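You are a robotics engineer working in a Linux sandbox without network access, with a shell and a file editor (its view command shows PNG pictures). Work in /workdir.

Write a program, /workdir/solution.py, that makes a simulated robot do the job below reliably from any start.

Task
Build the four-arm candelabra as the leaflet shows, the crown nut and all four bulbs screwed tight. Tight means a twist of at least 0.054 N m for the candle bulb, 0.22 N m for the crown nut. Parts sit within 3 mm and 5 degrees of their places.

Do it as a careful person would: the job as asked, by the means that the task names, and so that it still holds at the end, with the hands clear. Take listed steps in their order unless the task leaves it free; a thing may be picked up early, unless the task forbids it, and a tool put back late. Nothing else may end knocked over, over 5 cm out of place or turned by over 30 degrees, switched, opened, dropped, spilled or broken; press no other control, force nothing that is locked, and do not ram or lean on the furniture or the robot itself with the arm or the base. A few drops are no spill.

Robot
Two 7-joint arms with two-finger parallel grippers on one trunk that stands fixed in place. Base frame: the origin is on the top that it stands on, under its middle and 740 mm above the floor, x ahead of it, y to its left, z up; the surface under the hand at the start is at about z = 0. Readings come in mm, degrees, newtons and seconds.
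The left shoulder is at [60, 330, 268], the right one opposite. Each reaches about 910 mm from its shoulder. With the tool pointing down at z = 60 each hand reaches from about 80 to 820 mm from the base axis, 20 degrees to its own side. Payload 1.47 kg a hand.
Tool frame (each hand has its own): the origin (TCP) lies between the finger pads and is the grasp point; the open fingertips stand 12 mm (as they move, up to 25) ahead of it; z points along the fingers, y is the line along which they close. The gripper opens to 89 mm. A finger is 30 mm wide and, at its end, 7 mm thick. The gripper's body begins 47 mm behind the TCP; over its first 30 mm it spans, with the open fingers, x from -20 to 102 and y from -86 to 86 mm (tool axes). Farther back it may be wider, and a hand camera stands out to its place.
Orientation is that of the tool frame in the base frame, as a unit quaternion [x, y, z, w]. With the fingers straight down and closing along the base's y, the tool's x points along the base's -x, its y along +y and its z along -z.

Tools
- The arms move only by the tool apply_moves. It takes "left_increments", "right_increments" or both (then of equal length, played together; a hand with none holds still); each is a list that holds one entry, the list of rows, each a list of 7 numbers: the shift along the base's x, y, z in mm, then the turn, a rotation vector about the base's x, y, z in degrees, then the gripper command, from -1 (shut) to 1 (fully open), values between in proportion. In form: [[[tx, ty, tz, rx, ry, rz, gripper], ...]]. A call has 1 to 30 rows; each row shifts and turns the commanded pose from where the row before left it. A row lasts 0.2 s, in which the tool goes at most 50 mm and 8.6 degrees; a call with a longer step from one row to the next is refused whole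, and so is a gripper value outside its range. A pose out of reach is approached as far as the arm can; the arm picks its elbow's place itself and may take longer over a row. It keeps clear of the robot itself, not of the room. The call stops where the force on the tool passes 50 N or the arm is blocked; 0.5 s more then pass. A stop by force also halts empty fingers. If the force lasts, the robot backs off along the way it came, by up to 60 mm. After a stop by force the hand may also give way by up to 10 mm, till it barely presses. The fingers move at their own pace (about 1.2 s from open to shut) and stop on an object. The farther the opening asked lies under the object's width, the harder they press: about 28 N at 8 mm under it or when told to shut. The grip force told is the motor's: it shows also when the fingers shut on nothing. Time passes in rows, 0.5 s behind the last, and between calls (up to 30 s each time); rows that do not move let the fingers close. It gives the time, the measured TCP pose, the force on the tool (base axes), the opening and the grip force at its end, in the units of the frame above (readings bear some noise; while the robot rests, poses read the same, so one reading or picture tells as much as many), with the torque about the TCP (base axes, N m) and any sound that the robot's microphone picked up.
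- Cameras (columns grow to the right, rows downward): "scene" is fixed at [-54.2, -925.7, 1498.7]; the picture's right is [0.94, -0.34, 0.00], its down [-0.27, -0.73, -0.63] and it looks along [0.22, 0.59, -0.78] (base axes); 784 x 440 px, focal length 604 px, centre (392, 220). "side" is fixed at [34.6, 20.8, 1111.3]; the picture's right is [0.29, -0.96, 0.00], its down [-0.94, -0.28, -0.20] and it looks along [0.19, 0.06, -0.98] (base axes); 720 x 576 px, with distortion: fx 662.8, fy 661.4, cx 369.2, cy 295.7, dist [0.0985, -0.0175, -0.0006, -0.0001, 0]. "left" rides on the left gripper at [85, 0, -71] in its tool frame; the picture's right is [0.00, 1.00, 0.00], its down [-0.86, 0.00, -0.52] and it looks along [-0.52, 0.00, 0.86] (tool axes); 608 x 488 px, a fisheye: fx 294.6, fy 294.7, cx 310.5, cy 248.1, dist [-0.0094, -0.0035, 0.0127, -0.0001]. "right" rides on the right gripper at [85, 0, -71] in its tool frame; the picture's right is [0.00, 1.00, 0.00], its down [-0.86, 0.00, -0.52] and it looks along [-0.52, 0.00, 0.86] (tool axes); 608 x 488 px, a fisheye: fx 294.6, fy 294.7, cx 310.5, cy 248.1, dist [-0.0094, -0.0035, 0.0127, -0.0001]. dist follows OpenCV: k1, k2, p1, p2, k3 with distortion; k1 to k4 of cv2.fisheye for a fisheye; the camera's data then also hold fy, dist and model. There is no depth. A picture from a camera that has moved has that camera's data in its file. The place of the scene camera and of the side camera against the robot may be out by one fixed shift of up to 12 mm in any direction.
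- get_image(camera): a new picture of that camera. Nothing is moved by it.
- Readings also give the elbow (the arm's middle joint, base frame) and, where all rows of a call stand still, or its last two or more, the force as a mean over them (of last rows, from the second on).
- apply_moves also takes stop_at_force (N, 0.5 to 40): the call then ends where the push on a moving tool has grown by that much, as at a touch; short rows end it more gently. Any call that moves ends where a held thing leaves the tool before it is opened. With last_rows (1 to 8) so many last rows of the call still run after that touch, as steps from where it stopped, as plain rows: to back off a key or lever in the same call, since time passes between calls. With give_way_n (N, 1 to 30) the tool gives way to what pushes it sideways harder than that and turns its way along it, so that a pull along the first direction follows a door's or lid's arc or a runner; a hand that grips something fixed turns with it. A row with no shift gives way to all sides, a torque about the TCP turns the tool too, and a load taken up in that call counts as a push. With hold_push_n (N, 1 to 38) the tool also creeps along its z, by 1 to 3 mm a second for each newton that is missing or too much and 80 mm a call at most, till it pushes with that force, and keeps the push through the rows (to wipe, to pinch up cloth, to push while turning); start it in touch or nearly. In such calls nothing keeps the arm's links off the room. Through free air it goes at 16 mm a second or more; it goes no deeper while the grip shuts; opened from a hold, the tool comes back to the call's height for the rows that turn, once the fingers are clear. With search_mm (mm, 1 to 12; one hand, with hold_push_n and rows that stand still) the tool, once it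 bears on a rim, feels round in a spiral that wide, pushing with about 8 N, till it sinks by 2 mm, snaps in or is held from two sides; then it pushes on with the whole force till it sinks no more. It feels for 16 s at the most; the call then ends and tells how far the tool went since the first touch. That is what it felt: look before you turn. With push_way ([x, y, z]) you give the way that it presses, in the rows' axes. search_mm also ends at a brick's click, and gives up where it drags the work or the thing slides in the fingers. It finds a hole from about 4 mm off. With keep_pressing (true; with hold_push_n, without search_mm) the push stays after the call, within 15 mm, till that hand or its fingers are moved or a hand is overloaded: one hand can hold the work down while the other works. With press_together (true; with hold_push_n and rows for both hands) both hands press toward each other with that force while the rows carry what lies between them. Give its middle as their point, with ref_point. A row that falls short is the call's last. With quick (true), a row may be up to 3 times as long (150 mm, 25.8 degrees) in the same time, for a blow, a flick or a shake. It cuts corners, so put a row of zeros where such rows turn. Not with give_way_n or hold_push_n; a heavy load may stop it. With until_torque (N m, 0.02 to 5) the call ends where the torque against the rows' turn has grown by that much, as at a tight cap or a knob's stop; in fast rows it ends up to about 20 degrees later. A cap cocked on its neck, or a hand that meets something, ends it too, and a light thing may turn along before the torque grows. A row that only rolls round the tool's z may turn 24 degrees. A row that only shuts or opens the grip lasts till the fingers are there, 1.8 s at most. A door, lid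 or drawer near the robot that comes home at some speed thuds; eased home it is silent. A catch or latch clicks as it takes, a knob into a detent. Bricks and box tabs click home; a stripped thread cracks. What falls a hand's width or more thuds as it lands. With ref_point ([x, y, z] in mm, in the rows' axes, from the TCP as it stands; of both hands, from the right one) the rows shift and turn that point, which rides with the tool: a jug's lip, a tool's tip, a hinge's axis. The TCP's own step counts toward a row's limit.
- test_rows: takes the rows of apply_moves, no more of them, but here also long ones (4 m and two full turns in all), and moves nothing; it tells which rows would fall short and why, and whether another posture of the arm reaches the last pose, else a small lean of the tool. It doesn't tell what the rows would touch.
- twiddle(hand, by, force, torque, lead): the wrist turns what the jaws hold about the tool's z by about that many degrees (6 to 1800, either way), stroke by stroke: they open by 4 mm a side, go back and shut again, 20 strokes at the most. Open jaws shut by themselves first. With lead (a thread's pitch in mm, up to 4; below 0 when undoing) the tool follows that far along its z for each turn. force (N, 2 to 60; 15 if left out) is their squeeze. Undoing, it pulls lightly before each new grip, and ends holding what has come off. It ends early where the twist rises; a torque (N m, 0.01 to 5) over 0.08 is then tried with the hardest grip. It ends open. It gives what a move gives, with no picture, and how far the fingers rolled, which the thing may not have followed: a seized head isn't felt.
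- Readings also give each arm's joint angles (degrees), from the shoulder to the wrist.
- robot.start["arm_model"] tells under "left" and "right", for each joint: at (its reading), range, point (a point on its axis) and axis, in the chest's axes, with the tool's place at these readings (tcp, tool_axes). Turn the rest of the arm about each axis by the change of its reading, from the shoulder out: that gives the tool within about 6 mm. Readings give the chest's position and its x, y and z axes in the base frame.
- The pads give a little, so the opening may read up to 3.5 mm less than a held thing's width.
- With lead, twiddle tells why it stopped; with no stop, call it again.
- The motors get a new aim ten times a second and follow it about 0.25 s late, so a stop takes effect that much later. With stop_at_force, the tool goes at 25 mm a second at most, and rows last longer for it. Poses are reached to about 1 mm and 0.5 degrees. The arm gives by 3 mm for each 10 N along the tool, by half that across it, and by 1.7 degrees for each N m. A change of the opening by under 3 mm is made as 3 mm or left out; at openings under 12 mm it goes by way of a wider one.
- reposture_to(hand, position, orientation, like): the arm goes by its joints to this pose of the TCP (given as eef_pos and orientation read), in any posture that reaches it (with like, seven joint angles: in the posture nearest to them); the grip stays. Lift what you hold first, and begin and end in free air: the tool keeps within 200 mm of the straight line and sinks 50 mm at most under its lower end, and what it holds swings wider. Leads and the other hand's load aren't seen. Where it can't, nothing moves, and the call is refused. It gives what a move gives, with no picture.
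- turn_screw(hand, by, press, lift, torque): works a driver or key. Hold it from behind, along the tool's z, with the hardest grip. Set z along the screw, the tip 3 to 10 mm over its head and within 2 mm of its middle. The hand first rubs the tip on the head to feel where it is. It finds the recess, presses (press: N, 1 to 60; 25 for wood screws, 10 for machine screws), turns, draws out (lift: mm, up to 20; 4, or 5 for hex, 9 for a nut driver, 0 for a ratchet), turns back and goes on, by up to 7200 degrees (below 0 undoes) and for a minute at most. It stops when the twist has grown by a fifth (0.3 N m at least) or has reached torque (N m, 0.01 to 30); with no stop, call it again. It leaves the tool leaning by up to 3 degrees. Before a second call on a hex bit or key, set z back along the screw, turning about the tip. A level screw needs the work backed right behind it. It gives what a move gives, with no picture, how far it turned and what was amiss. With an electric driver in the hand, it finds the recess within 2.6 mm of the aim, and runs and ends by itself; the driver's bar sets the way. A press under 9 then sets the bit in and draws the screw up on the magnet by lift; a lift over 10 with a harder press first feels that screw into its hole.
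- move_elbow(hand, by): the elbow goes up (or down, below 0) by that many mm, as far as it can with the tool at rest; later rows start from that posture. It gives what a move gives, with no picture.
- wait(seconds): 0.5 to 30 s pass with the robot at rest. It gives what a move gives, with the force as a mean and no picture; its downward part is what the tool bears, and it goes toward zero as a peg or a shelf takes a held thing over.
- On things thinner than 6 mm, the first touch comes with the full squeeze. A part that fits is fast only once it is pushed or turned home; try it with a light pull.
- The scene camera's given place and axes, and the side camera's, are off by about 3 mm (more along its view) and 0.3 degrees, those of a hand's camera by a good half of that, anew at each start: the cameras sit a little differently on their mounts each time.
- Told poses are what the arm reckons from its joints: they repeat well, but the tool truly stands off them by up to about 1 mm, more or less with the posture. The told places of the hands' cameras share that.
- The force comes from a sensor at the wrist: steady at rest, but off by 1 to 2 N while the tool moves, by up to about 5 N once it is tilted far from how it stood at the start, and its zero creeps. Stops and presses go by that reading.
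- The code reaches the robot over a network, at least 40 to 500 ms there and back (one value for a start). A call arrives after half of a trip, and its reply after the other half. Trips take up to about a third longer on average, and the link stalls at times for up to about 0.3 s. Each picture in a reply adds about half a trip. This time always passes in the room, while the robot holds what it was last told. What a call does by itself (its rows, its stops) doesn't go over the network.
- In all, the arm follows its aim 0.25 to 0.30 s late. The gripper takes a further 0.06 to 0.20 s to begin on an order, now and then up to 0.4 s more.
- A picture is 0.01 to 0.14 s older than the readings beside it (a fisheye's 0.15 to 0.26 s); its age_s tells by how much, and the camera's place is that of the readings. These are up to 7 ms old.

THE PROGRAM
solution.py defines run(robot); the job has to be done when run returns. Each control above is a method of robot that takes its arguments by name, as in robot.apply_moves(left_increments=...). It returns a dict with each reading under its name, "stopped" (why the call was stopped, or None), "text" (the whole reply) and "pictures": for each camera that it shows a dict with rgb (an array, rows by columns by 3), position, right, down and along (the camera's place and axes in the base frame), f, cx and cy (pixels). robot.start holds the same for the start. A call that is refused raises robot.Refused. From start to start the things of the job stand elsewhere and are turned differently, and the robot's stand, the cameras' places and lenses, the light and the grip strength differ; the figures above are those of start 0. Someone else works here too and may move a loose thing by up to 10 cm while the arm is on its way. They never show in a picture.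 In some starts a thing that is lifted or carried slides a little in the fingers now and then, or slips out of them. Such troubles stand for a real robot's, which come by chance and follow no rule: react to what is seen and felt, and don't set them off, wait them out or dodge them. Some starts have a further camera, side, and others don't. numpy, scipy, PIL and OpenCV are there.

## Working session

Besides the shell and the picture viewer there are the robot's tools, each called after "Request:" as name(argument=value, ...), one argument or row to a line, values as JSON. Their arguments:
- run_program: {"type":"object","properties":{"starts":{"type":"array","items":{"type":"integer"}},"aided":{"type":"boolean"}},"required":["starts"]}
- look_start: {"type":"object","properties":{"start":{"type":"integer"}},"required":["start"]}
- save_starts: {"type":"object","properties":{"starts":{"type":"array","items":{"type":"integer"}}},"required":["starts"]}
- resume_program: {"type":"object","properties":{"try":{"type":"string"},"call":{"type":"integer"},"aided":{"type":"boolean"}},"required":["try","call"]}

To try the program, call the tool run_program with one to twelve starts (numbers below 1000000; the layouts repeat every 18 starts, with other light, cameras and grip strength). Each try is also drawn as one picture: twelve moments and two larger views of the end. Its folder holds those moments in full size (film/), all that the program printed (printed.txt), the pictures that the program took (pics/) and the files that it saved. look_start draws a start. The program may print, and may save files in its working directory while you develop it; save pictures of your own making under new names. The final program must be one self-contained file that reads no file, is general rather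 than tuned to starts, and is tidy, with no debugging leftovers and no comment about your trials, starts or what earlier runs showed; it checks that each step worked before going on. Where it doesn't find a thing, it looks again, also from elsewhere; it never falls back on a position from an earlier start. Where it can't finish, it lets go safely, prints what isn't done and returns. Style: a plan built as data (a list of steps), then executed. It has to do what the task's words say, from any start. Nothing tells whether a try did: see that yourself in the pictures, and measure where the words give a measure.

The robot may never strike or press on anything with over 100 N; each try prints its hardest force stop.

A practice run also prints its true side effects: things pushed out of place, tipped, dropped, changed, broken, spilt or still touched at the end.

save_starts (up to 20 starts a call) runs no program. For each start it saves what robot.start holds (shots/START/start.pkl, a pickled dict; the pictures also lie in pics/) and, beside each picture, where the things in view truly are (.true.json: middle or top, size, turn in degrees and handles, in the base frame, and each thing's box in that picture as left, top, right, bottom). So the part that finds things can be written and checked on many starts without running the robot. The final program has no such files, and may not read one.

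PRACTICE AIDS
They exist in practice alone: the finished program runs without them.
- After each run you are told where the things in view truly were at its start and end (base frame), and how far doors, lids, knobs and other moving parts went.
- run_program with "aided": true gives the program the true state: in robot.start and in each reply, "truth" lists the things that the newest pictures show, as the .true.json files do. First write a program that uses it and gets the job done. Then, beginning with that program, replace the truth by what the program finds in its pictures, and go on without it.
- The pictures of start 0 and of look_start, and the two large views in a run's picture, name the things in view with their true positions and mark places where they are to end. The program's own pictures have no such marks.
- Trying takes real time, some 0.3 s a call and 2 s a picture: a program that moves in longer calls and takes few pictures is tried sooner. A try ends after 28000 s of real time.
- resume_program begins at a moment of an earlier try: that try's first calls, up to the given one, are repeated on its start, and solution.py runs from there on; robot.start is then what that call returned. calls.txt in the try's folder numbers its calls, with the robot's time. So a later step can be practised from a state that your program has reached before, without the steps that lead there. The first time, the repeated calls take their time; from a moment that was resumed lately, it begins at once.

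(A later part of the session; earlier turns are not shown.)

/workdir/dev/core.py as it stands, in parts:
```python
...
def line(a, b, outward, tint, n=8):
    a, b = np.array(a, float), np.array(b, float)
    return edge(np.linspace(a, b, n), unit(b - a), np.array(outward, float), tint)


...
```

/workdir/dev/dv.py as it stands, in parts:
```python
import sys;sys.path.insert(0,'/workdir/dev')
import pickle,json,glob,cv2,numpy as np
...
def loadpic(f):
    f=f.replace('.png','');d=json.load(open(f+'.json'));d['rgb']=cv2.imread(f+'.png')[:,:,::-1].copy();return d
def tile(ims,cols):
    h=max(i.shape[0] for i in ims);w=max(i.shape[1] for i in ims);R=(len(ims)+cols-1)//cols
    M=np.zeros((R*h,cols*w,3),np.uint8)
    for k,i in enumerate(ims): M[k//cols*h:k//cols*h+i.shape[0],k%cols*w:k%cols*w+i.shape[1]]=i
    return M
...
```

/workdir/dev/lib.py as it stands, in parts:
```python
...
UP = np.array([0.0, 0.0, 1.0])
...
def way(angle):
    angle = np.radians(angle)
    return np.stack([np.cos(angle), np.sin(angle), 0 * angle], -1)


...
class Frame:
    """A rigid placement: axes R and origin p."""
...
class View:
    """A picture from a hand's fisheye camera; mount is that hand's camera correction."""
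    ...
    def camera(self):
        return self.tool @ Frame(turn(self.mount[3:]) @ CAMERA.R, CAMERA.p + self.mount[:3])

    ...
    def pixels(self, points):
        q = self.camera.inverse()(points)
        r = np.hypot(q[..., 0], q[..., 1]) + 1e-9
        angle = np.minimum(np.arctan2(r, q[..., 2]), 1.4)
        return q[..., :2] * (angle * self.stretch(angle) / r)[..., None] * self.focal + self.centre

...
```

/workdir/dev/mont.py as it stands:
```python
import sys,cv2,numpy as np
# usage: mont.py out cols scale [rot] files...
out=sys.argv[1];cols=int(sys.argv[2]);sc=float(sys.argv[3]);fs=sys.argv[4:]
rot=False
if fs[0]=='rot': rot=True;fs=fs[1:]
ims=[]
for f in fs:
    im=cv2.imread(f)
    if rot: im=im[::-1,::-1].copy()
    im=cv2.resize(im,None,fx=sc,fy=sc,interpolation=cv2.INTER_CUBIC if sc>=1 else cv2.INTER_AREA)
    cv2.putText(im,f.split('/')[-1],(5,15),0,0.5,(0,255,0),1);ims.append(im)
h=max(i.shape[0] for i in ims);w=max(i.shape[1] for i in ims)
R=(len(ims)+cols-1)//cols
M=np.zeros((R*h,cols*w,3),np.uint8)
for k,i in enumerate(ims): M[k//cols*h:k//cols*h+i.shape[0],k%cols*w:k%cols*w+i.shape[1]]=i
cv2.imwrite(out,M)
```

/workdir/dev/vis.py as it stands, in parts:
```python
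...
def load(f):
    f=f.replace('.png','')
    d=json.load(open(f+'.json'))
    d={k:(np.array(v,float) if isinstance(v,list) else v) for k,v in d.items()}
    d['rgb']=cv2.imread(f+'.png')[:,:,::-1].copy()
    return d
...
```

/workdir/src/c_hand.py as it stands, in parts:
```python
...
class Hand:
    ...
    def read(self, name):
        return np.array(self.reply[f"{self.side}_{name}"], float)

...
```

```bash
cd /workdir && cat dev/exp9.py dev/exp10.py dev/exp12.py dev/exp13.py; ls runs/014_start1 runs/014_start1/pics; python3 -c "
import json;d=json.load(open('shots/0/pics/000_side.true.json'));print(json.dumps(d)[:2500])"
```

```text
def run(robot):
    L,R=Hand(robot,'left'),Hand(robot,'right')
    try:
        body(robot,L,R)
    finally:
        pickle.dump(PICS,open('pics.pkl','wb'))
def body(robot,L,R):
    BR=np.array([0,.7,-.7])
    R.go([280,-80,260],-60,0)
    N=np.array([272.7,-79.8,0])
    R.go(N+[0,0,120],rest=2); R.grip(50); v=R.look()
    R.go(N+[0,0,31],step=10,rest=1); R.look(); R.grip(0); R.show('nut grip'); R.look()
    R.go(N+[0,0,220],rest=2); R.show('lift'); R.look()
    S=np.array([328.1,79.9,0])
    R.go(S+[0,0,220]+85*way(-30),-30,rest=2); R.look()
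    R.go(S+[0,0,180]+60*way(-30),-30,rest=2); R.look()
    R.go(S+[0,0,190],-30,rest=2); R.look()
    R.go(S+[0,0,150],rest=2); R.look()
    R.go(S+[0,0,125],step=1,stop_at_force=3); R.show('touch'); R.look()
    R.play([np.zeros(6)]*3,hold_push_n=5,search_mm=3); R.show('search'); R.look()
    for k in range(3):
        R.go(by=-90,astep=15,hold_push_n=4,until_torque=.15); R.show('turn')
    for k in range(4):
        R.call('twiddle',by=1080,lead=1.25,torque=.3); R.show('twiddle'); say(R.state['text'].split('\n')[-3:]); R.look()
        if R.state['stopped']: break
    R.grip(60); R.go(S+[0,0,230],rest=2); R.look()
    R.go([300,-150,300],0); R.grip(89)
    # one gripper seen by the other
    L.go([330,300,300],90,rest=2)
def run(robot):
    L,R=Hand(robot,'left'),Hand(robot,'right')
    try:
        body(robot,L,R)
    finally:
        pickle.dump(PICS,open('pics.pkl','wb'))
def holder(H,X,yaw,dz=0):
    V=[]
    H.go(X+[0,0,110+dz]+85*way(yaw),yaw,0,rest=2); V.append(H.look())
    H.go(X+[0,0,85+dz]+40*way(yaw),rest=2); V.append(H.look())
    H.go(X+[0,0,85+dz],rest=2); V.append(H.look())
    x=circ(V,[*X,7.2],DARK); say('holder inner',x)
    say('holder outer',circ(V[:1],[*x[:3],9],DARK,.01))
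    return x[:3]
def body(robot,L,R):
    R.go([330,-110,340],90,50,rest=2)
    for yaw,w in((0,89),(0,30),(90,30),(180,89)):
        L.grip(w); L.go([330,160,260],yaw,0,rest=2); R.look(); L.show('L')
    R.go([300,-200,300],0,0)
    S=np.array([327.,79.5,0])
    for k,(C,yaw) in enumerate((((140,229),-72),((153,408),-30))):
        C=np.array([*C,0.]); L.grip(70)
        L.go(C+[0,0,260],yaw+180,0); y=yaw+180
        L.go(C+[0,0,120]+60*way(y),rest=2); V=[L.look()]
        L.go(C+[0,0,100],rest=2); V.append(L.look())
        x=circ(V,[*C[:2],14,24.2],np.array([-.8,.4,.45])); say('cup',x); C[:2]=x[:2]
        L.go(C+[0,0,26],step=15,rest=1); L.look(); L.grip(0); L.show('grip'); L.look()
        L.go(C+[0,0,240],rest=2); L.show('lift'); L.look()
        X=holder(L,S+109*way(108+90*k)+[0,0,145],y)
        L.go(X+[0,0,50],rest=2); L.look()
        L.go(X+[0,0,32],rest=2); L.look(); L.show('over')
        ok=L.go(X+[0,0,-30],step=1.5,stop_at_force=2); L.show('touch'); L.look()
        if L.p[2]>X[2]+10:
            L.play([np.zeros(6)]*3,hold_push_n=4,search_mm=2); L.show('search'); L.look()
        L.grip(60); L.show('open'); L.go(X+[0,0,110],rest=2); L.look()
    L.go([300,330,300],90)
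def run(robot):
    L,R=Hand(robot,'left'),Hand(robot,'right')
    try:
        body(robot,L,R)
    finally:
        pickle.dump(PICS,open('pics.pkl','wb'))
def pose(y,l): return spin(y)@turn([0,-l,0])@DOWN
TEAL=np.array([-.8,.4,.45])
def holder(H,X,yaw,lean):
    V=[]; Q=pose(yaw,lean); cam=Q@CAMERA_AT
    H.go(X+[0,0,110]+40*way(yaw),yaw,lean)
    H.go(X+[0,0,80]+60*way(yaw),yaw,lean,rest=2); V.append(H.look())
    H.go(X+[0,0,60]+50*way(yaw+90),rest=2); V.append(H.look())
    H.go(X+[0,0,60]-50*way(yaw+90),rest=2); V.append(H.look())
    x=circ(V,[*X,9],DARK); say('holder outer',x)
    x=circ(V,[*X,7.2],DARK); say('holder inner',x)
    return x[:3]
def body(robot,L,R):
    R.go([300,-400,350],-20,0)
    S=np.array([327.,79.5,0])
    for k,(C,y,lean,a,y2) in enumerate((((315,218),100,-20,108,90),((140,229),-30,-35,198,-40),((153,408),60,-40,18,0),((209,514),75,0,-72,0))):
        C=np.array([*C,0.]); L.grip(66)
        L.go(C+[0,0,260]+150*way(y)*(k in(1,2)),y,lean); Q=pose(y,lean); th=np.radians(-lean)
        L.go(C+[0,0,13]-110*Q[:,2]+40*way(y),rest=2); V=[L.look()]
        L.go(C+[0,0,13]-75*Q[:,2],rest=2); V.append(L.look())
        x=circ(V,[*C[:2],14,24.2],TEAL); say('cup',x); C[:2]=x[:2]
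        cx=-8*np.sin(th)/.707; cz=22.5-(10-(cx+15)*np.sin(th))/np.cos(th); G=C+[0,0,12.5]-Q@[cx,0,cz]
        L.go(G,step=15,rest=1); L.look(); L.grip(0); L.show('grip'); L.look()
        L.go(G+[0,0,25],step=10)
        L.go(G+[0,0,25]-120*Q[:,2]); L.go(L.p*[1,1,0]+[0,0,250]+100*way(y)*(k in(1,2)),rest=2); L.show('lift'); v=L.look()
        X=holder(L,S+109*way(a)+[0,0,145],y2,lean)
        Q=pose(y2,lean); T=X-Q@[cx,0,cz]+[0,0,12.5]
        L.go(T+[0,0,40],rest=2); v=L.look()
        x=circ([v],[*X[:2],X[2]+40+14,24.2],TEAL); say('held',x-[*X,0]); T[:2]-=(x[:2]-X[:2])-(v.p-L.p)[:2]
        L.go(T+[0,0,8],rest=2); L.look(); L.show('over'); say('T',T)
        ok=L.go(T+[0,0,-52],step=1.5,stop_at_force=2); L.show('touch'); L.look()
        if L.p[2]>T[2]-30:
            L.play([np.zeros(6)]*3,hold_push_n=4,search_mm=2,push_way=[0,0,-1]); L.show('search'); L.look()
        L.grip(60); L.show('open'); L.go(L.p+[0,0,110],rest=2); L.look()
        L.go(L.p*[1,1,0]+[0,0,280])
    L.go([300,400,350],20,0)
def run(robot):
    L,R=Hand(robot,'left'),Hand(robot,'right')
    try:
        body(robot,L,R)
    finally:
        pickle.dump(PICS,open('pics.pkl','wb'))
def pose(y,l): return spin(y)@turn([0,-l,0])@DOWN
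CREAM=np.array([.3,.7,.65])
def holder(H,X,yaw,up):
    V=[]
    H.go(X+[0,0,up+90]+85*way(yaw),yaw,0)
    H.go(X+[0,0,up+25]+85*way(yaw),yaw,0,rest=2); V.append(H.look())
    H.go(X+[0,0,up+25]+35*way(yaw),rest=2); V.append(H.look())
    x=circ(V,[*X,9],DARK); say('holder outer',x)
    y=circ(V,[*X,7.2],DARK); say('holder inner',y)
    return x[:3]
def body(robot,L,R):
    HX=[np.array([361.5,-28.8,146]),np.array([228,45,146])]
    for k,(C,y) in enumerate((((331,-194),-60),((239,-206),-100))):
        C=np.array([*C,0.]); R.grip(46)
        R.go(C+[0,0,260],y,0)
        R.go(C+[0,0,120]+70*way(y),rest=2); V=[R.look()]
        R.go(C+[0,0,100],rest=2); V.append(R.look())
        x=circ(V,[*C[:2],38,9.5],DARK); say('sleeve',x); C[:2]=x[:2]
        R.go(C+[0,0,42],step=15,rest=1); R.look(); R.grip(0); R.show('grip'); R.look()
        R.go(C+[0,0,240],rest=2); R.show('lift'); R.look()
        y2=(-72,-30)[k]
        X=holder(R,HX[k],y2,42); HX[k][:2]=X[:2]; T=HX[k]+[0,0,42]
        R.go(T+[0,0,30],rest=2); v=R.look()
        x=circ([v],[*X[:2],T[2]+30-4,9.5],DARK); say('held',x-[*v.p,0])
        R.go(T+[0,0,5],rest=2); R.look(); R.show('over'); say('T',T)
        R.go(T+[0,0,-48],step=1.5,stop_at_force=2); R.show('touch'); R.look()
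        if R.p[2]>T[2]-30:
            R.play([np.zeros(6)]*3,hold_push_n=4,search_mm=2); R.show('search'); R.look()
        R.grip(40); R.show('open'); R.go(R.p+[0,0,110],rest=2); R.look()
    for k,C in enumerate(((437,-178),(426,-237))):
        C=np.array([*C,0.]); R.grip(55); y=-101
        R.go(R.p*[1,1,0]+[0,0,300]); R.go(C+[0,0,300],y,0)
        R.go(C+[0,0,160]+85*way(y),rest=2); R.look()
        R.go(C+[0,0,150],rest=2); R.look()
        C[0]+=1
        R.go(C+[0,0,66],step=10,rest=1); R.look(); R.grip(0); R.show('grip'); R.look()
        R.go(C+[0,0,100],step=5,rest=2); R.show('lift'); R.look()
        R.go(C+[0,0,300],rest=2); R.show('lift'); R.look()
        y2=(40,70)[k]
        R.go(HX[k]+[0,0,160],y2)
        holder(R,HX[k],y2,58); T=HX[k]+[0,0,58]
        R.go(T+[0,0,30],rest=2); v=R.look()
        R.go(T+[0,0,5],rest=2); R.look(); R.show('over'); say('T',T)
        R.go(T+[0,0,-30],step=1,stop_at_force=2); R.show('touch'); R.look()
        if R.p[2]>T[2]-2:
            R.play([np.zeros(6)]*3,hold_push_n=4,search_mm=2); R.show('search'); R.look()
        for j in range(3):
            R.go(by=-90,astep=15,hold_push_n=3,give_way_n=1.5,until_torque=.1); R.show('turn')
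        for j in range(3):
            R.call('twiddle',by=900,lead=2.8,torque=.04); R.show('twiddle'); R.look()
            if R.state['stopped']: break
        if k==0:
            R.grip(0); R.show('shut')
            for j in range(24):
                R.go(by=-2 if j<14 else -6,rest=3); R.show('tight')
        R.grip(55); R.go(R.p+[0,0,100],rest=2); R.look()
runs/014_start1:
calls.txt
film
film.png
log.txt
pics
printed.txt
shots.pkl
solution.py

runs/014_start1/pics:
000_left.json
000_left.png
000_right.json
000_right.png
000_scene.json
000_scene.png
000_side.json
000_side.png
009_left.json
009_left.png
011_left.json
011_left.png
014_left.json
014_left.png
016_left.json
016_left.png
019_left.json
019_left.png
021_left.json
021_left.png
025_left.json
025_left.png
028_left.json
028_left.png
030_left.json
030_left.png
033_left.json
033_left.png
036_left.json
036_left.png
040_right.json
040_right.png
043_right.json
043_right.png
045_right.json
045_right.png
048_right.json
048_right.png
050_right.json
050_right.png
053_right.json
053_right.png
056_right.json
056_right.png
059_right.json
059_right.png
062_right.json
062_right.png
064_right.json
064_right.png
067_right.json
067_right.png
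{"time_s": 0.0, "things": [{"name": "candelabra stand", "centre": [327.0, 80.0, 55.0], "size": [144.0, 144.0, 110.0], "yaw": -72.0, "tilt": 0, "foot_top_z": [0.0, 110.0], "box": [350, 218, 434, 299]}, {"name": "candelabra arm", "centre": [408.0, 494.0, 54.0], "size": [109.0, 28.0, 84.0], "yaw": 169.0, "tilt": 2, "foot_top_z": [10.0, 99.0], "box": [146, 110, 195, 166]}, {"name": "enamel drip cup", "centre": [209.0, 514.0, 7.0], "size": [46.0, 49.0, 14.0], "yaw": -101.0, "tilt": 0, "foot_top_z": [0.0, 14.0], "box": [113, 236, 145, 264]}, {"name": "candle sleeve", "centre": [470.0, 32.0, 19.0], "size": [26.0, 26.0, 38.0], "yaw": -80.0, "tilt": 0, "foot_top_z": [0.0, 38.0], "box": [434, 176, 450, 197]}, {"name": "candelabra arm", "centre": [396.0, 435.0, 54.0], "size": [109.0, 28.0, 84.0], "yaw": 169.0, "tilt": 2, "foot_top_z": [10.0, 99.0], "box": [178, 125, 226, 182]}, {"name": "enamel drip cup", "centre": [153.0, 408.0, 7.0], "size": [46.0, 49.0, 14.0], "yaw": -115.0, "tilt": 0, "foot_top_z": [0.0, 14.0], "box": [162, 283, 192, 310]}, {"name": "candle sleeve", "centre": [340.0, -88.0, 19.0], "size": [26.0, 26.0, 38.0], "yaw": -114.0, "tilt": 0, "foot_top_z": [0.0, 38.0], "box": [480, 266, 499, 286]}, {"name": "candelabra arm", "centre": [385.0, 377.0, 54.0], "size": [109.0, 28.0, 84.0], "yaw": 169.0, "tilt": 2, "foot_top_z": [10.0, 99.0], "box": [210, 141, 256, 199]}, {"name": "enamel drip cup", "centre": [140.0, 229.0, 7.0], "size": [46.0, 49.0, 14.0], "yaw": -115.0, "tilt": 0, "foot_top_z": [0.0, 14.0], "box": [261, 321, 290, 349]}, {"name": "candle sleeve", "centre": [331.0, -194.0, 19.0], "size": [26.0, 26.0, 38.0], "yaw": -91.0, "tilt": 0, "foot_top_z": [0.0, 38.0], "box": [539, 289, 560, 308]}, {"name": "candelabra arm", "centre": [373.0, 318.0, 54.0], "size": [109.0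, 28.0, 84.0], "yaw": 169.0, "tilt": 2, "foot_top_z": [10.0, 99.0], "box": [242, 159, 286, 214]}, {"name": "enamel drip cup", "centre": [315.0, 218.0, 7.0], "size": [46.0, 49.0, 14.0], "yaw": -85.0, "tilt": 0, "foot_top_z": [0.0, 14.0], "box": [299, 227, 328, 255]}, {"name": "candle sleeve", "centre": [239.0, -206.0, 19.0], "size": [26.0, 26.0, 38.0], "yaw": -80.0, "tilt": 0, "foot_top_z": [0.0, 38.0], "box": [533, 344, 554, 361]}, {"name": "candle bulb", "centre": [448.0, -119.0, 51.0], "size": [35.0, 35.0, 86.0], "yaw": 79.0, "tilt": 0, "foot_top_z": [8.0, 94.0], "box": [516, 204, 538, 227]}, {"name": "candle bulb", "centre": [437.0, -178.0, 51.0], "size": [35.0, 35.0, 86.0], "yaw": 79.0
```

View /workdir/start0/pics/000_side.png

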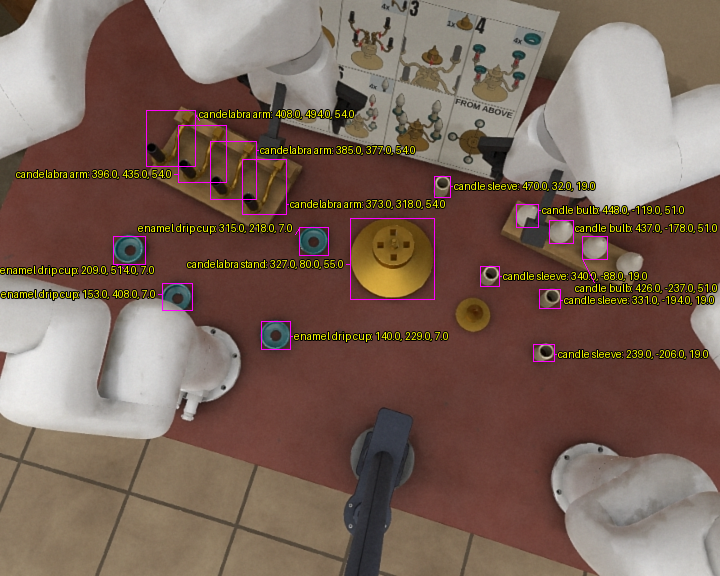

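```bash
cd /workdir && python3 dev/mont.py v/m.png 4 0.8 $(ls runs/014_start1/pics/0[0-9][0-9]_*.png | grep -v 000_ | sed -n '1,8p;12,19p') && echo ok; ls runs/007_start0/pics | wc -l; ls runs/013_start0/pics | wc -l; python3 - <<'E'
import pickle
for r in ('004','007','009','012','013'):
    P=pickle.load(open(f'/workdir/runs/{r}_start0/pics.pkl','rb'))
    print(r,len(P),[len(P[0])])
E
```

```text
ok
88
100Traceback (most recent call last):
  File "<stdin>", line 3, in <module>
FileNotFoundError: [Errno 2] No such file or directory: '/workdir/runs/004_start0/pics.pkl'
```

View /workdir/v/m.png

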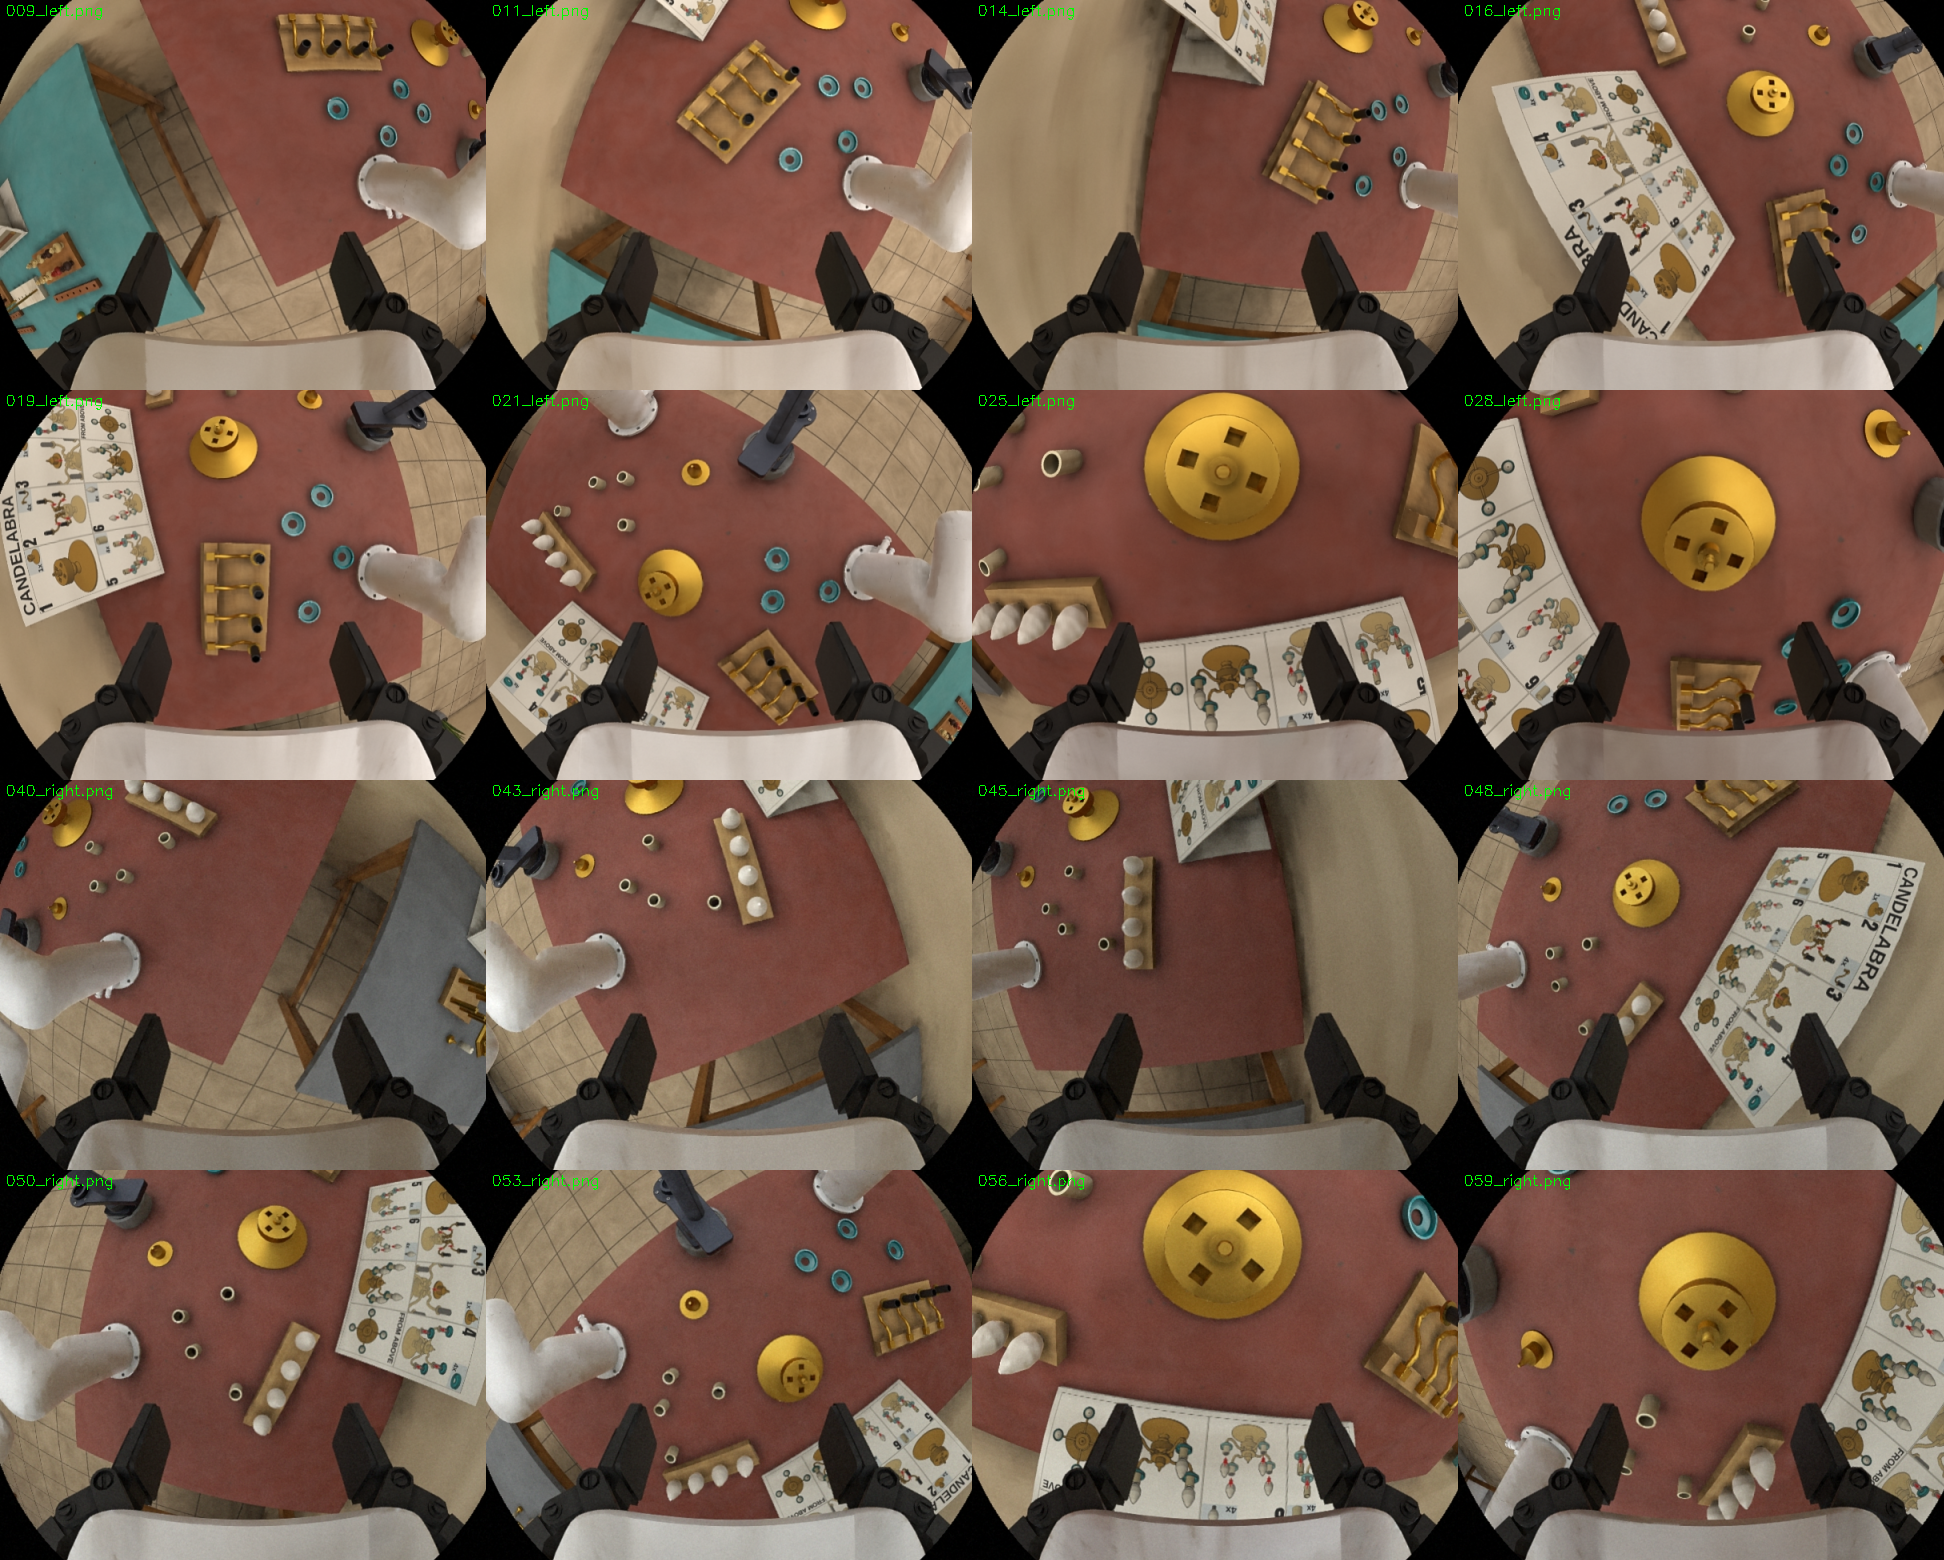

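```bash
cd /workdir && python3 dev/mont.py v/m.png 5 0.62 $(ls runs/007_start0/pics/*.png | grep -v 000_ | sed -n '1,10p') $(ls runs/013_start0/pics/*.png | grep -v 000_ | sed -n '1,5p;9,10p;23,35p') && echo ok
```

```text
ok
```

View /workdir/v/m.png

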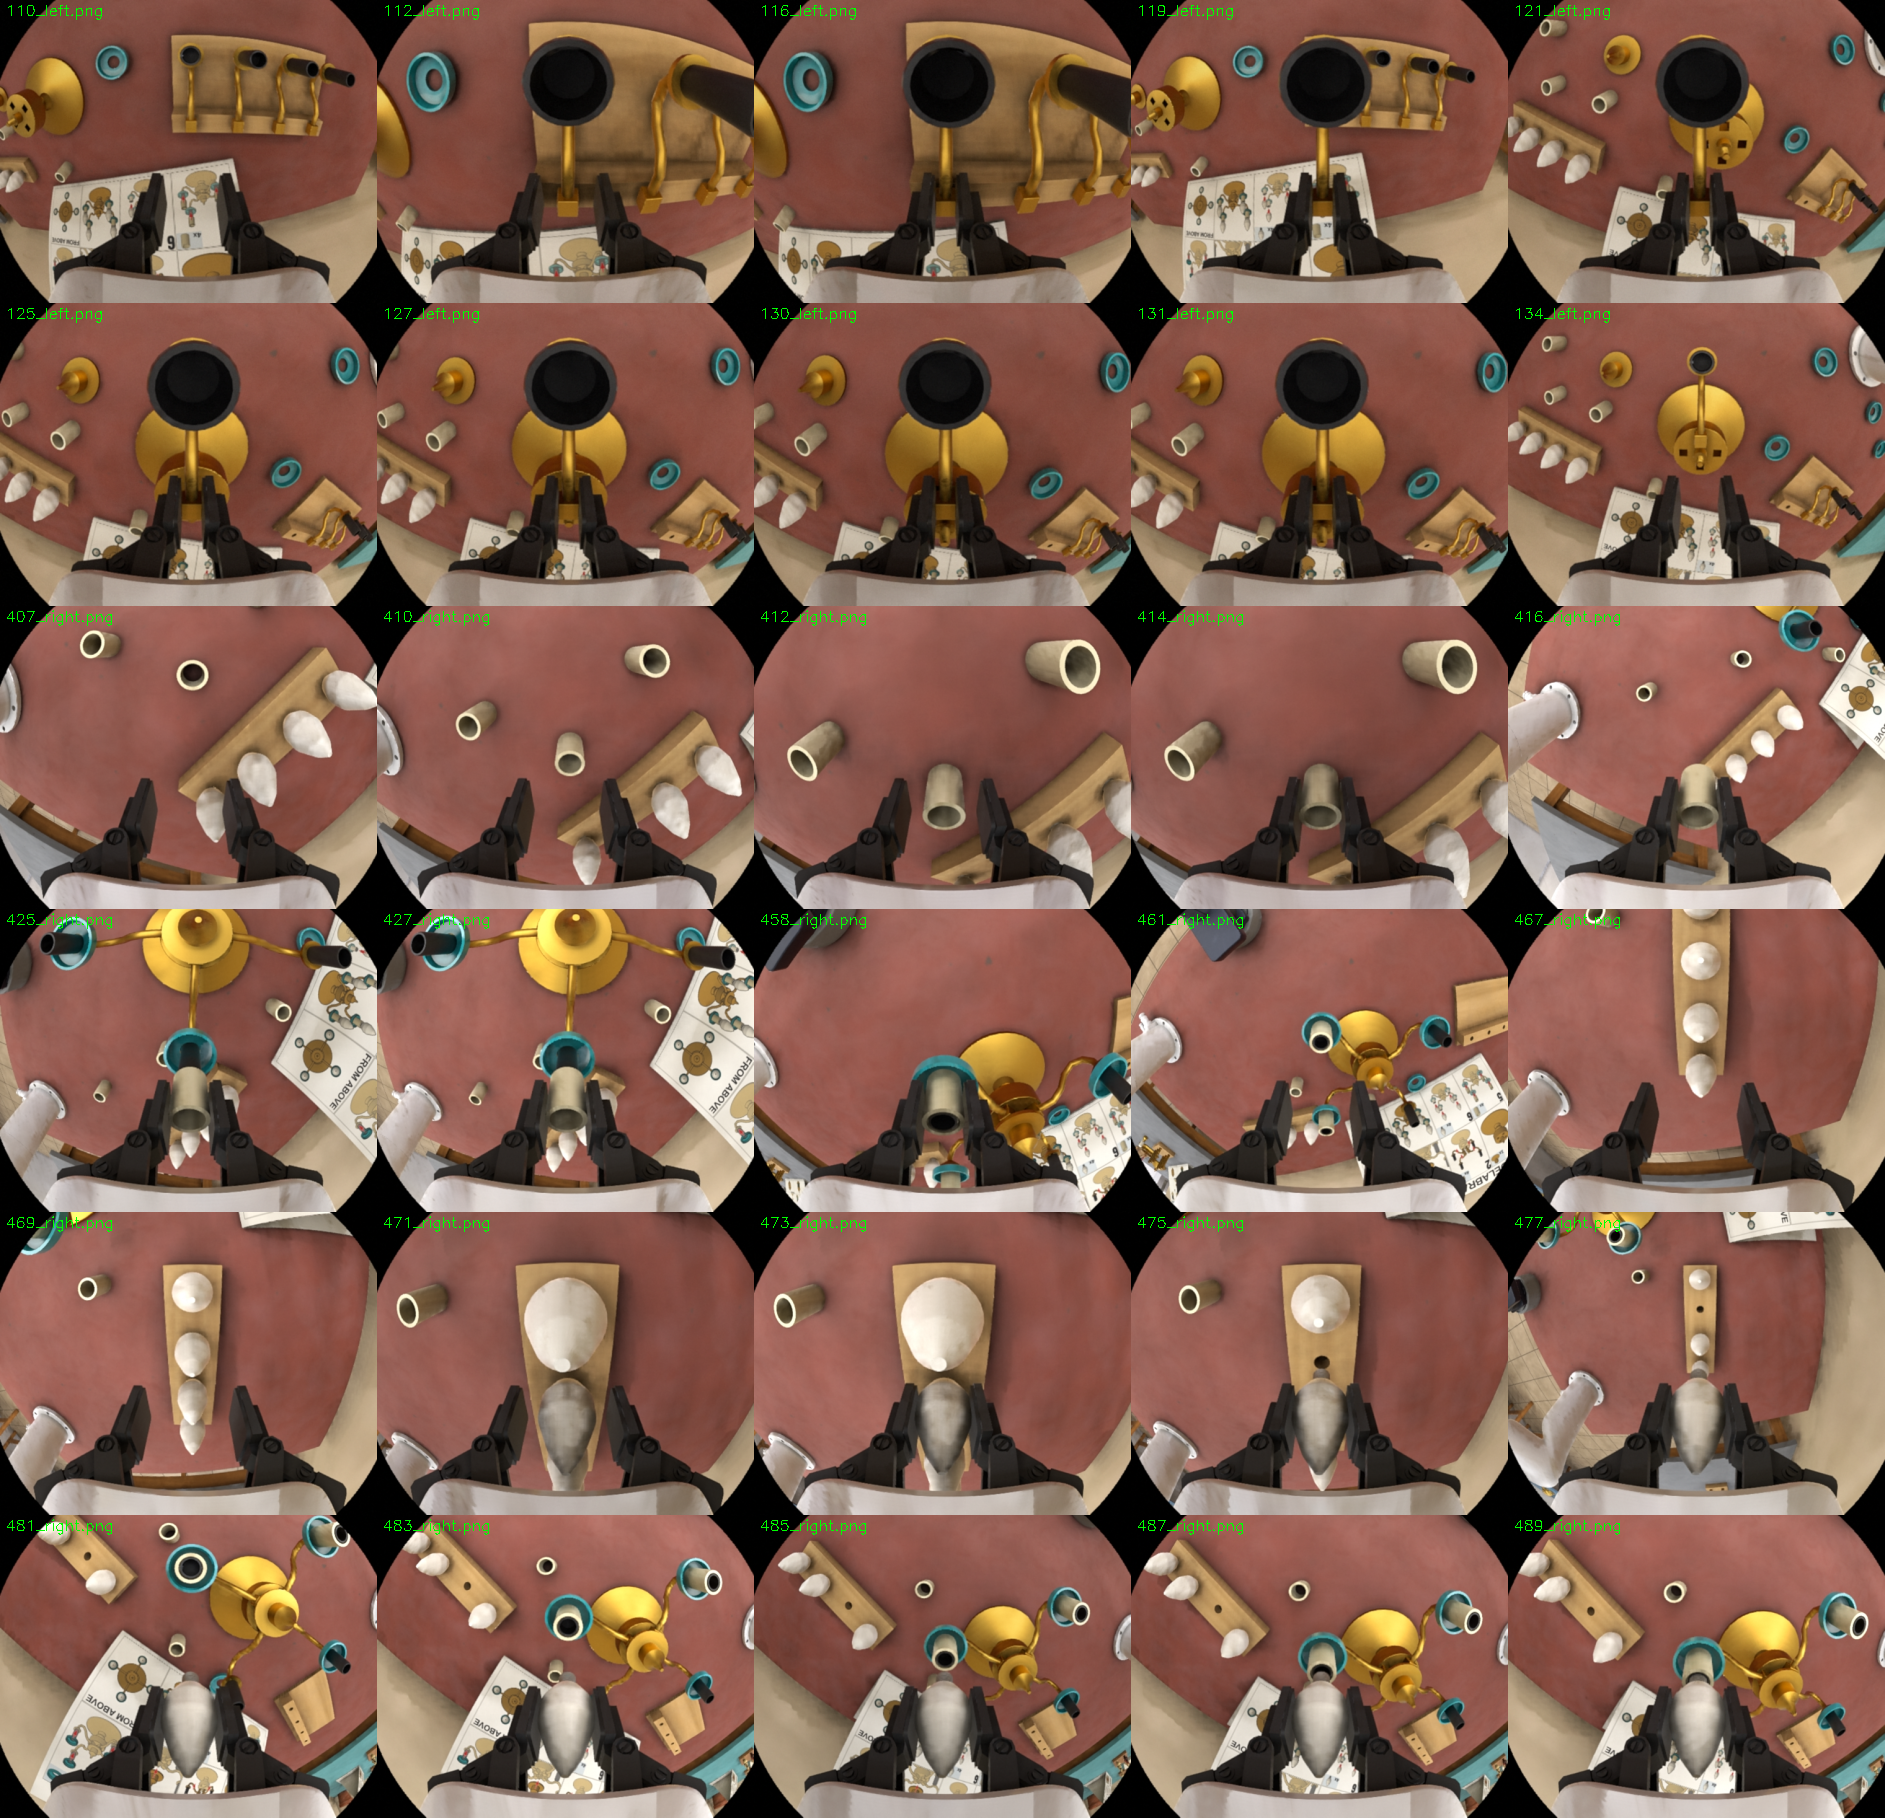

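```bash
cd /workdir && python3 - <<'E'
import pickle,numpy as np
np.set_printoptions(suppress=True,precision=1,linewidth=200)
for s in (0,1,2,5,14,100,31337):
    d=pickle.load(open(f'shots/{s}/start.pkl','rb'))
    am=d['arm_model']
    if s==0:
        print(d.keys()); print(am['left'])
    print(s,d['chest position'],d['chest axes'])
E
python3 dev/mont.py v/m.png 5 0.6 $(ls runs/004_start0/pics/*.png | grep -v 000_ | head -25) && echo ok
```

```text
dict_keys(['stopped', 'text', 'time', 'left_eef_pos', 'left_orientation', 'left_wrist_force', 'left_moment', 'left_width', 'left_grasp_force', 'left_joint angles', 'left_elbow', 'right_eef_pos', 'right_orientation', 'right_wrist_force', 'right_moment', 'right_width', 'right_grasp_force', 'right_joint angles', 'right_elbow', 'chest position', 'chest axes', 'pictures', 'arm_model'])
{'at': [82.37, -41.69, -46.99, 123.72, -29.18, 87.83, -135.06], 'range': [[-175.0, 175.0], [-116.0, 118.0], [-175.0, 175.0], [-3.0, 181.0], [-175.0, 175.0], [-95.0, 178.0], [-175.0, 175.0]], 'point': [[60.0, 330.0, 0.0], [60.0, 330.0, 0.0], [34.1, 523.2, 218.8], [75.7, 501.8, 242.6], [346.7, 285.2, 297.6], [346.7, 285.2, 297.6], [400.6, 231.6, 200.6]], 'axis': [[0.0, 0.0, -1.0], [0.9911, 0.1329, 0.0], [0.0884, -0.6592, -0.7467], [0.6035, 0.6318, -0.4864], [-0.7082, 0.7051, 0.0372], [0.7056, 0.7086, 0.0009], [-0.0012, -0.0001, 1.0]], 'slides': [False, False, False, False, False, False, False], 'tcp': [400.8, 231.6, 50.8], 'tool_axes': [[-1.0, -0.0011, -0.0012], [-0.0011, 1.0, 0.0001], [0.0012, 0.0001, -1.0]]}
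0 [0.0, -0.0, 267.9] [[1.0, 0.0, 0.0], [0.0, 1.0, 0.0], [0.0, 0.0, 1.0]]
1 [0.0, -0.0, 268.0] [[1.0, 0.0004, 0.0], [-0.0004, 1.0, 0.0], [0.0, 0.0, 1.0]]
2 [-0.0, -0.1, 268.0] [[1.0, 0.0004, 0.0], [-0.0004, 1.0, 0.0], [0.0, 0.0, 1.0]]
5 [-0.1, 0.1, 268.2] [[1.0, 0.0004, 0.0], [-0.0004, 1.0, 0.0], [0.0, 0.0, 1.0]]
14 [-0.1, -0.1, 268.0] [[1.0, -0.0002, 0.0], [0.0002, 1.0, 0.0], [0.0, 0.0, 1.0]]
100 [0.0, -0.0, 268.1] [[1.0, 0.0, 0.0], [0.0, 1.0, 0.0], [0.0, 0.0, 1.0]]
31337 [-0.1, -0.2, 268.0] [[1.0, 0.0, 0.0], [0.0, 1.0, 0.0], [0.0, 0.0, 1.0]]
ok
```

View /workdir/v/m.png

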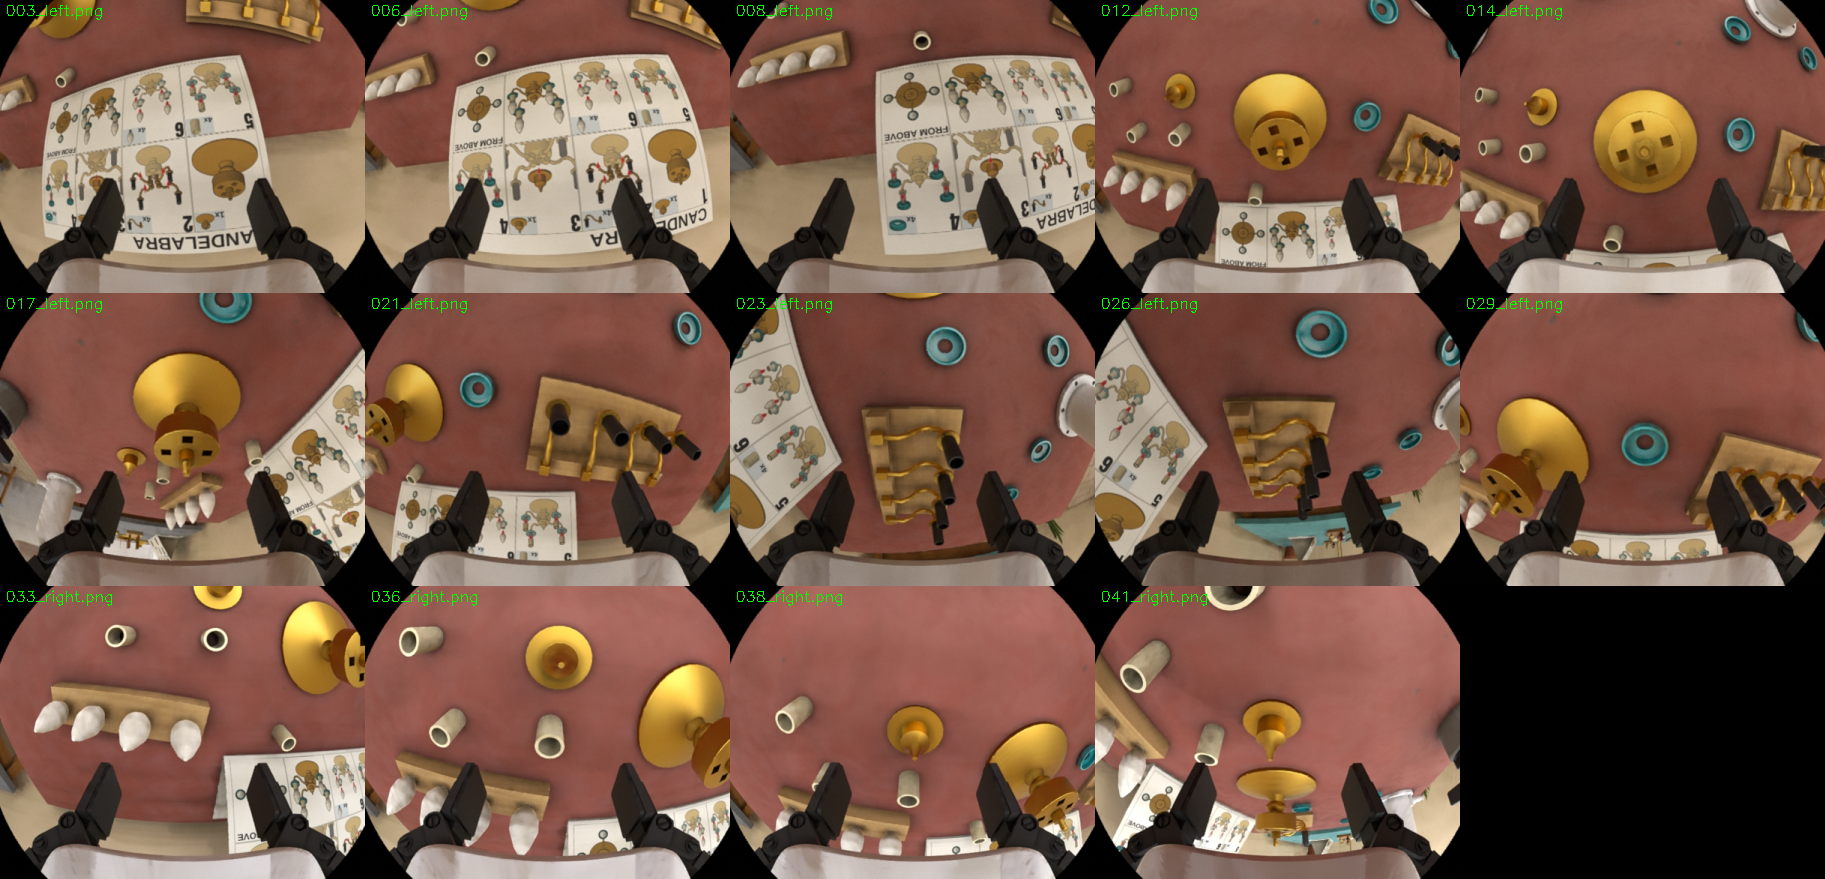

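```bash
mkdir -p /workdir/v && cd /workdir && cat > dev/dv2.py <<'E'
import sys,glob,json,pickle,time
sys.path.insert(0,'/workdir/dev')
def load_src(upto='z'):
    return '\n'.join(open(f).read() for f in sorted(glob.glob('/workdir/src/?_*.py')) if f.split('/')[-1][0]<=upto)
def say(*a): print(*[round(float(x),2) if isinstance(x,float) else x for x in a])
def trace(*a): pass
def keep(*a): pass
import linecache
_s=load_src(); linecache.cache['SRC']=(len(_s),None,_s.splitlines(True),'SRC')
exec(compile(_s,'SRC','exec'))
np.set_printoptions(suppress=True,precision=2,linewidth=170)
from dv import loadpic,tile
MOUNT0={'right':np.array([-2.2,2.3,3.05,.2,-.24,.03]),'left':np.array([.15,.52,1.15,-.13,-.05,0])}
def pic0(run,n,opening=89.):
    f=glob.glob(f'/workdir/runs/{run:03d}_start0/pics/{n:03d}_[lr]*.png')[0]
    return View(loadpic(f),MOUNT0['left' if 'left' in f else 'right'],opening)
def shots(run):
    d=glob.glob(f'/workdir/runs/{run}')[0]
    S=pickle.load(open(d+'/shots.pkl','rb')); F=sorted([f for f in glob.glob(d+'/pics/*.png') if not f.split('/')[-1].startswith('000_')],key=lambda f:int(f.split('/')[-1].split('_')[0]))
    def get(k):
        s=S[k]; p=dict(s['picture']); p['rgb']=cv2.imread(F[k])[:,:,::-1].copy()
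        v=View(p,s['mount'],s['opening']); v.tool=Frame(s['R'],s['p']); v.side=s['side']; v.tag=k; v.file=F[k]; return v
    return get,len(S)
def rect(v,o,ex,ey,xr,yr,s=8,grid=10,gamma=1):
    X,Y=np.meshgrid(np.arange(xr[0],xr[1],1/s),np.arange(yr[1],yr[0],-1/s))
    uv=v.pixels(np.array(o,float)+X[...,None]*np.array(ex)+Y[...,None]*np.array(ey)).astype(np.float32)
    im=cv2.remap((255*(v.rgb[:,:,::-1]/255.)**gamma).astype(np.uint8),uv[...,0],uv[...,1],cv2.INTER_CUBIC)
    if grid:
        o2=im.copy()
        for x in range(int(np.ceil(xr[0]/grid))*grid,int(xr[1]),grid):
            px=int(round((x-xr[0])*s));cv2.line(o2,(px,0),(px,im.shape[0]),(0,255,0),1);cv2.putText(im,str(x),(px+2,12),0,.4,(255,255,255),1)
        for y in range(int(np.ceil(yr[0]/grid))*grid,int(yr[1]),grid):
            py=int(round((yr[1]-y)*s));cv2.line(o2,(0,py),(im.shape[1],py),(0,255,0),1);cv2.putText(im,str(y),(2,py-2),0,.4,(255,255,255),1)
        im=cv2.addWeighted(im,.75,o2,.25,0)
    return im
def side(v,o,xr,yr,s=8,grid=10,gamma=1):
    d=np.array([o[0],o[1],0.])-v.camera.p;d[2]=0;d/=np.linalg.norm(d)
    return rect(v,[o[0],o[1],0],[d[1],-d[0],0],[0,0,1],xr,yr,s,grid,gamma)
def show(ims,cols): cv2.imwrite('/workdir/v/m.png',tile(ims,cols)); print('written')
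E
cat > dev/u1.py <<'E'
from dv2 import *
u=way(169); B=np.array([373,318,0])-47.5*u
ims=[rect(pic0(4,26),B,u,UP,(-15,110),(0,105),6,gamma=.8), side(pic0(4,41),[327,80],(-76,76),(-5,115),5), side(pic0(4,41),[272.7,-79.8],(-35,35),(-10,55),9), side(pic0(4,33),[448,-119],(-30,30),(0,105),6)]
show(ims,2)
E
python3 dev/u1.py
```

```text
written
```

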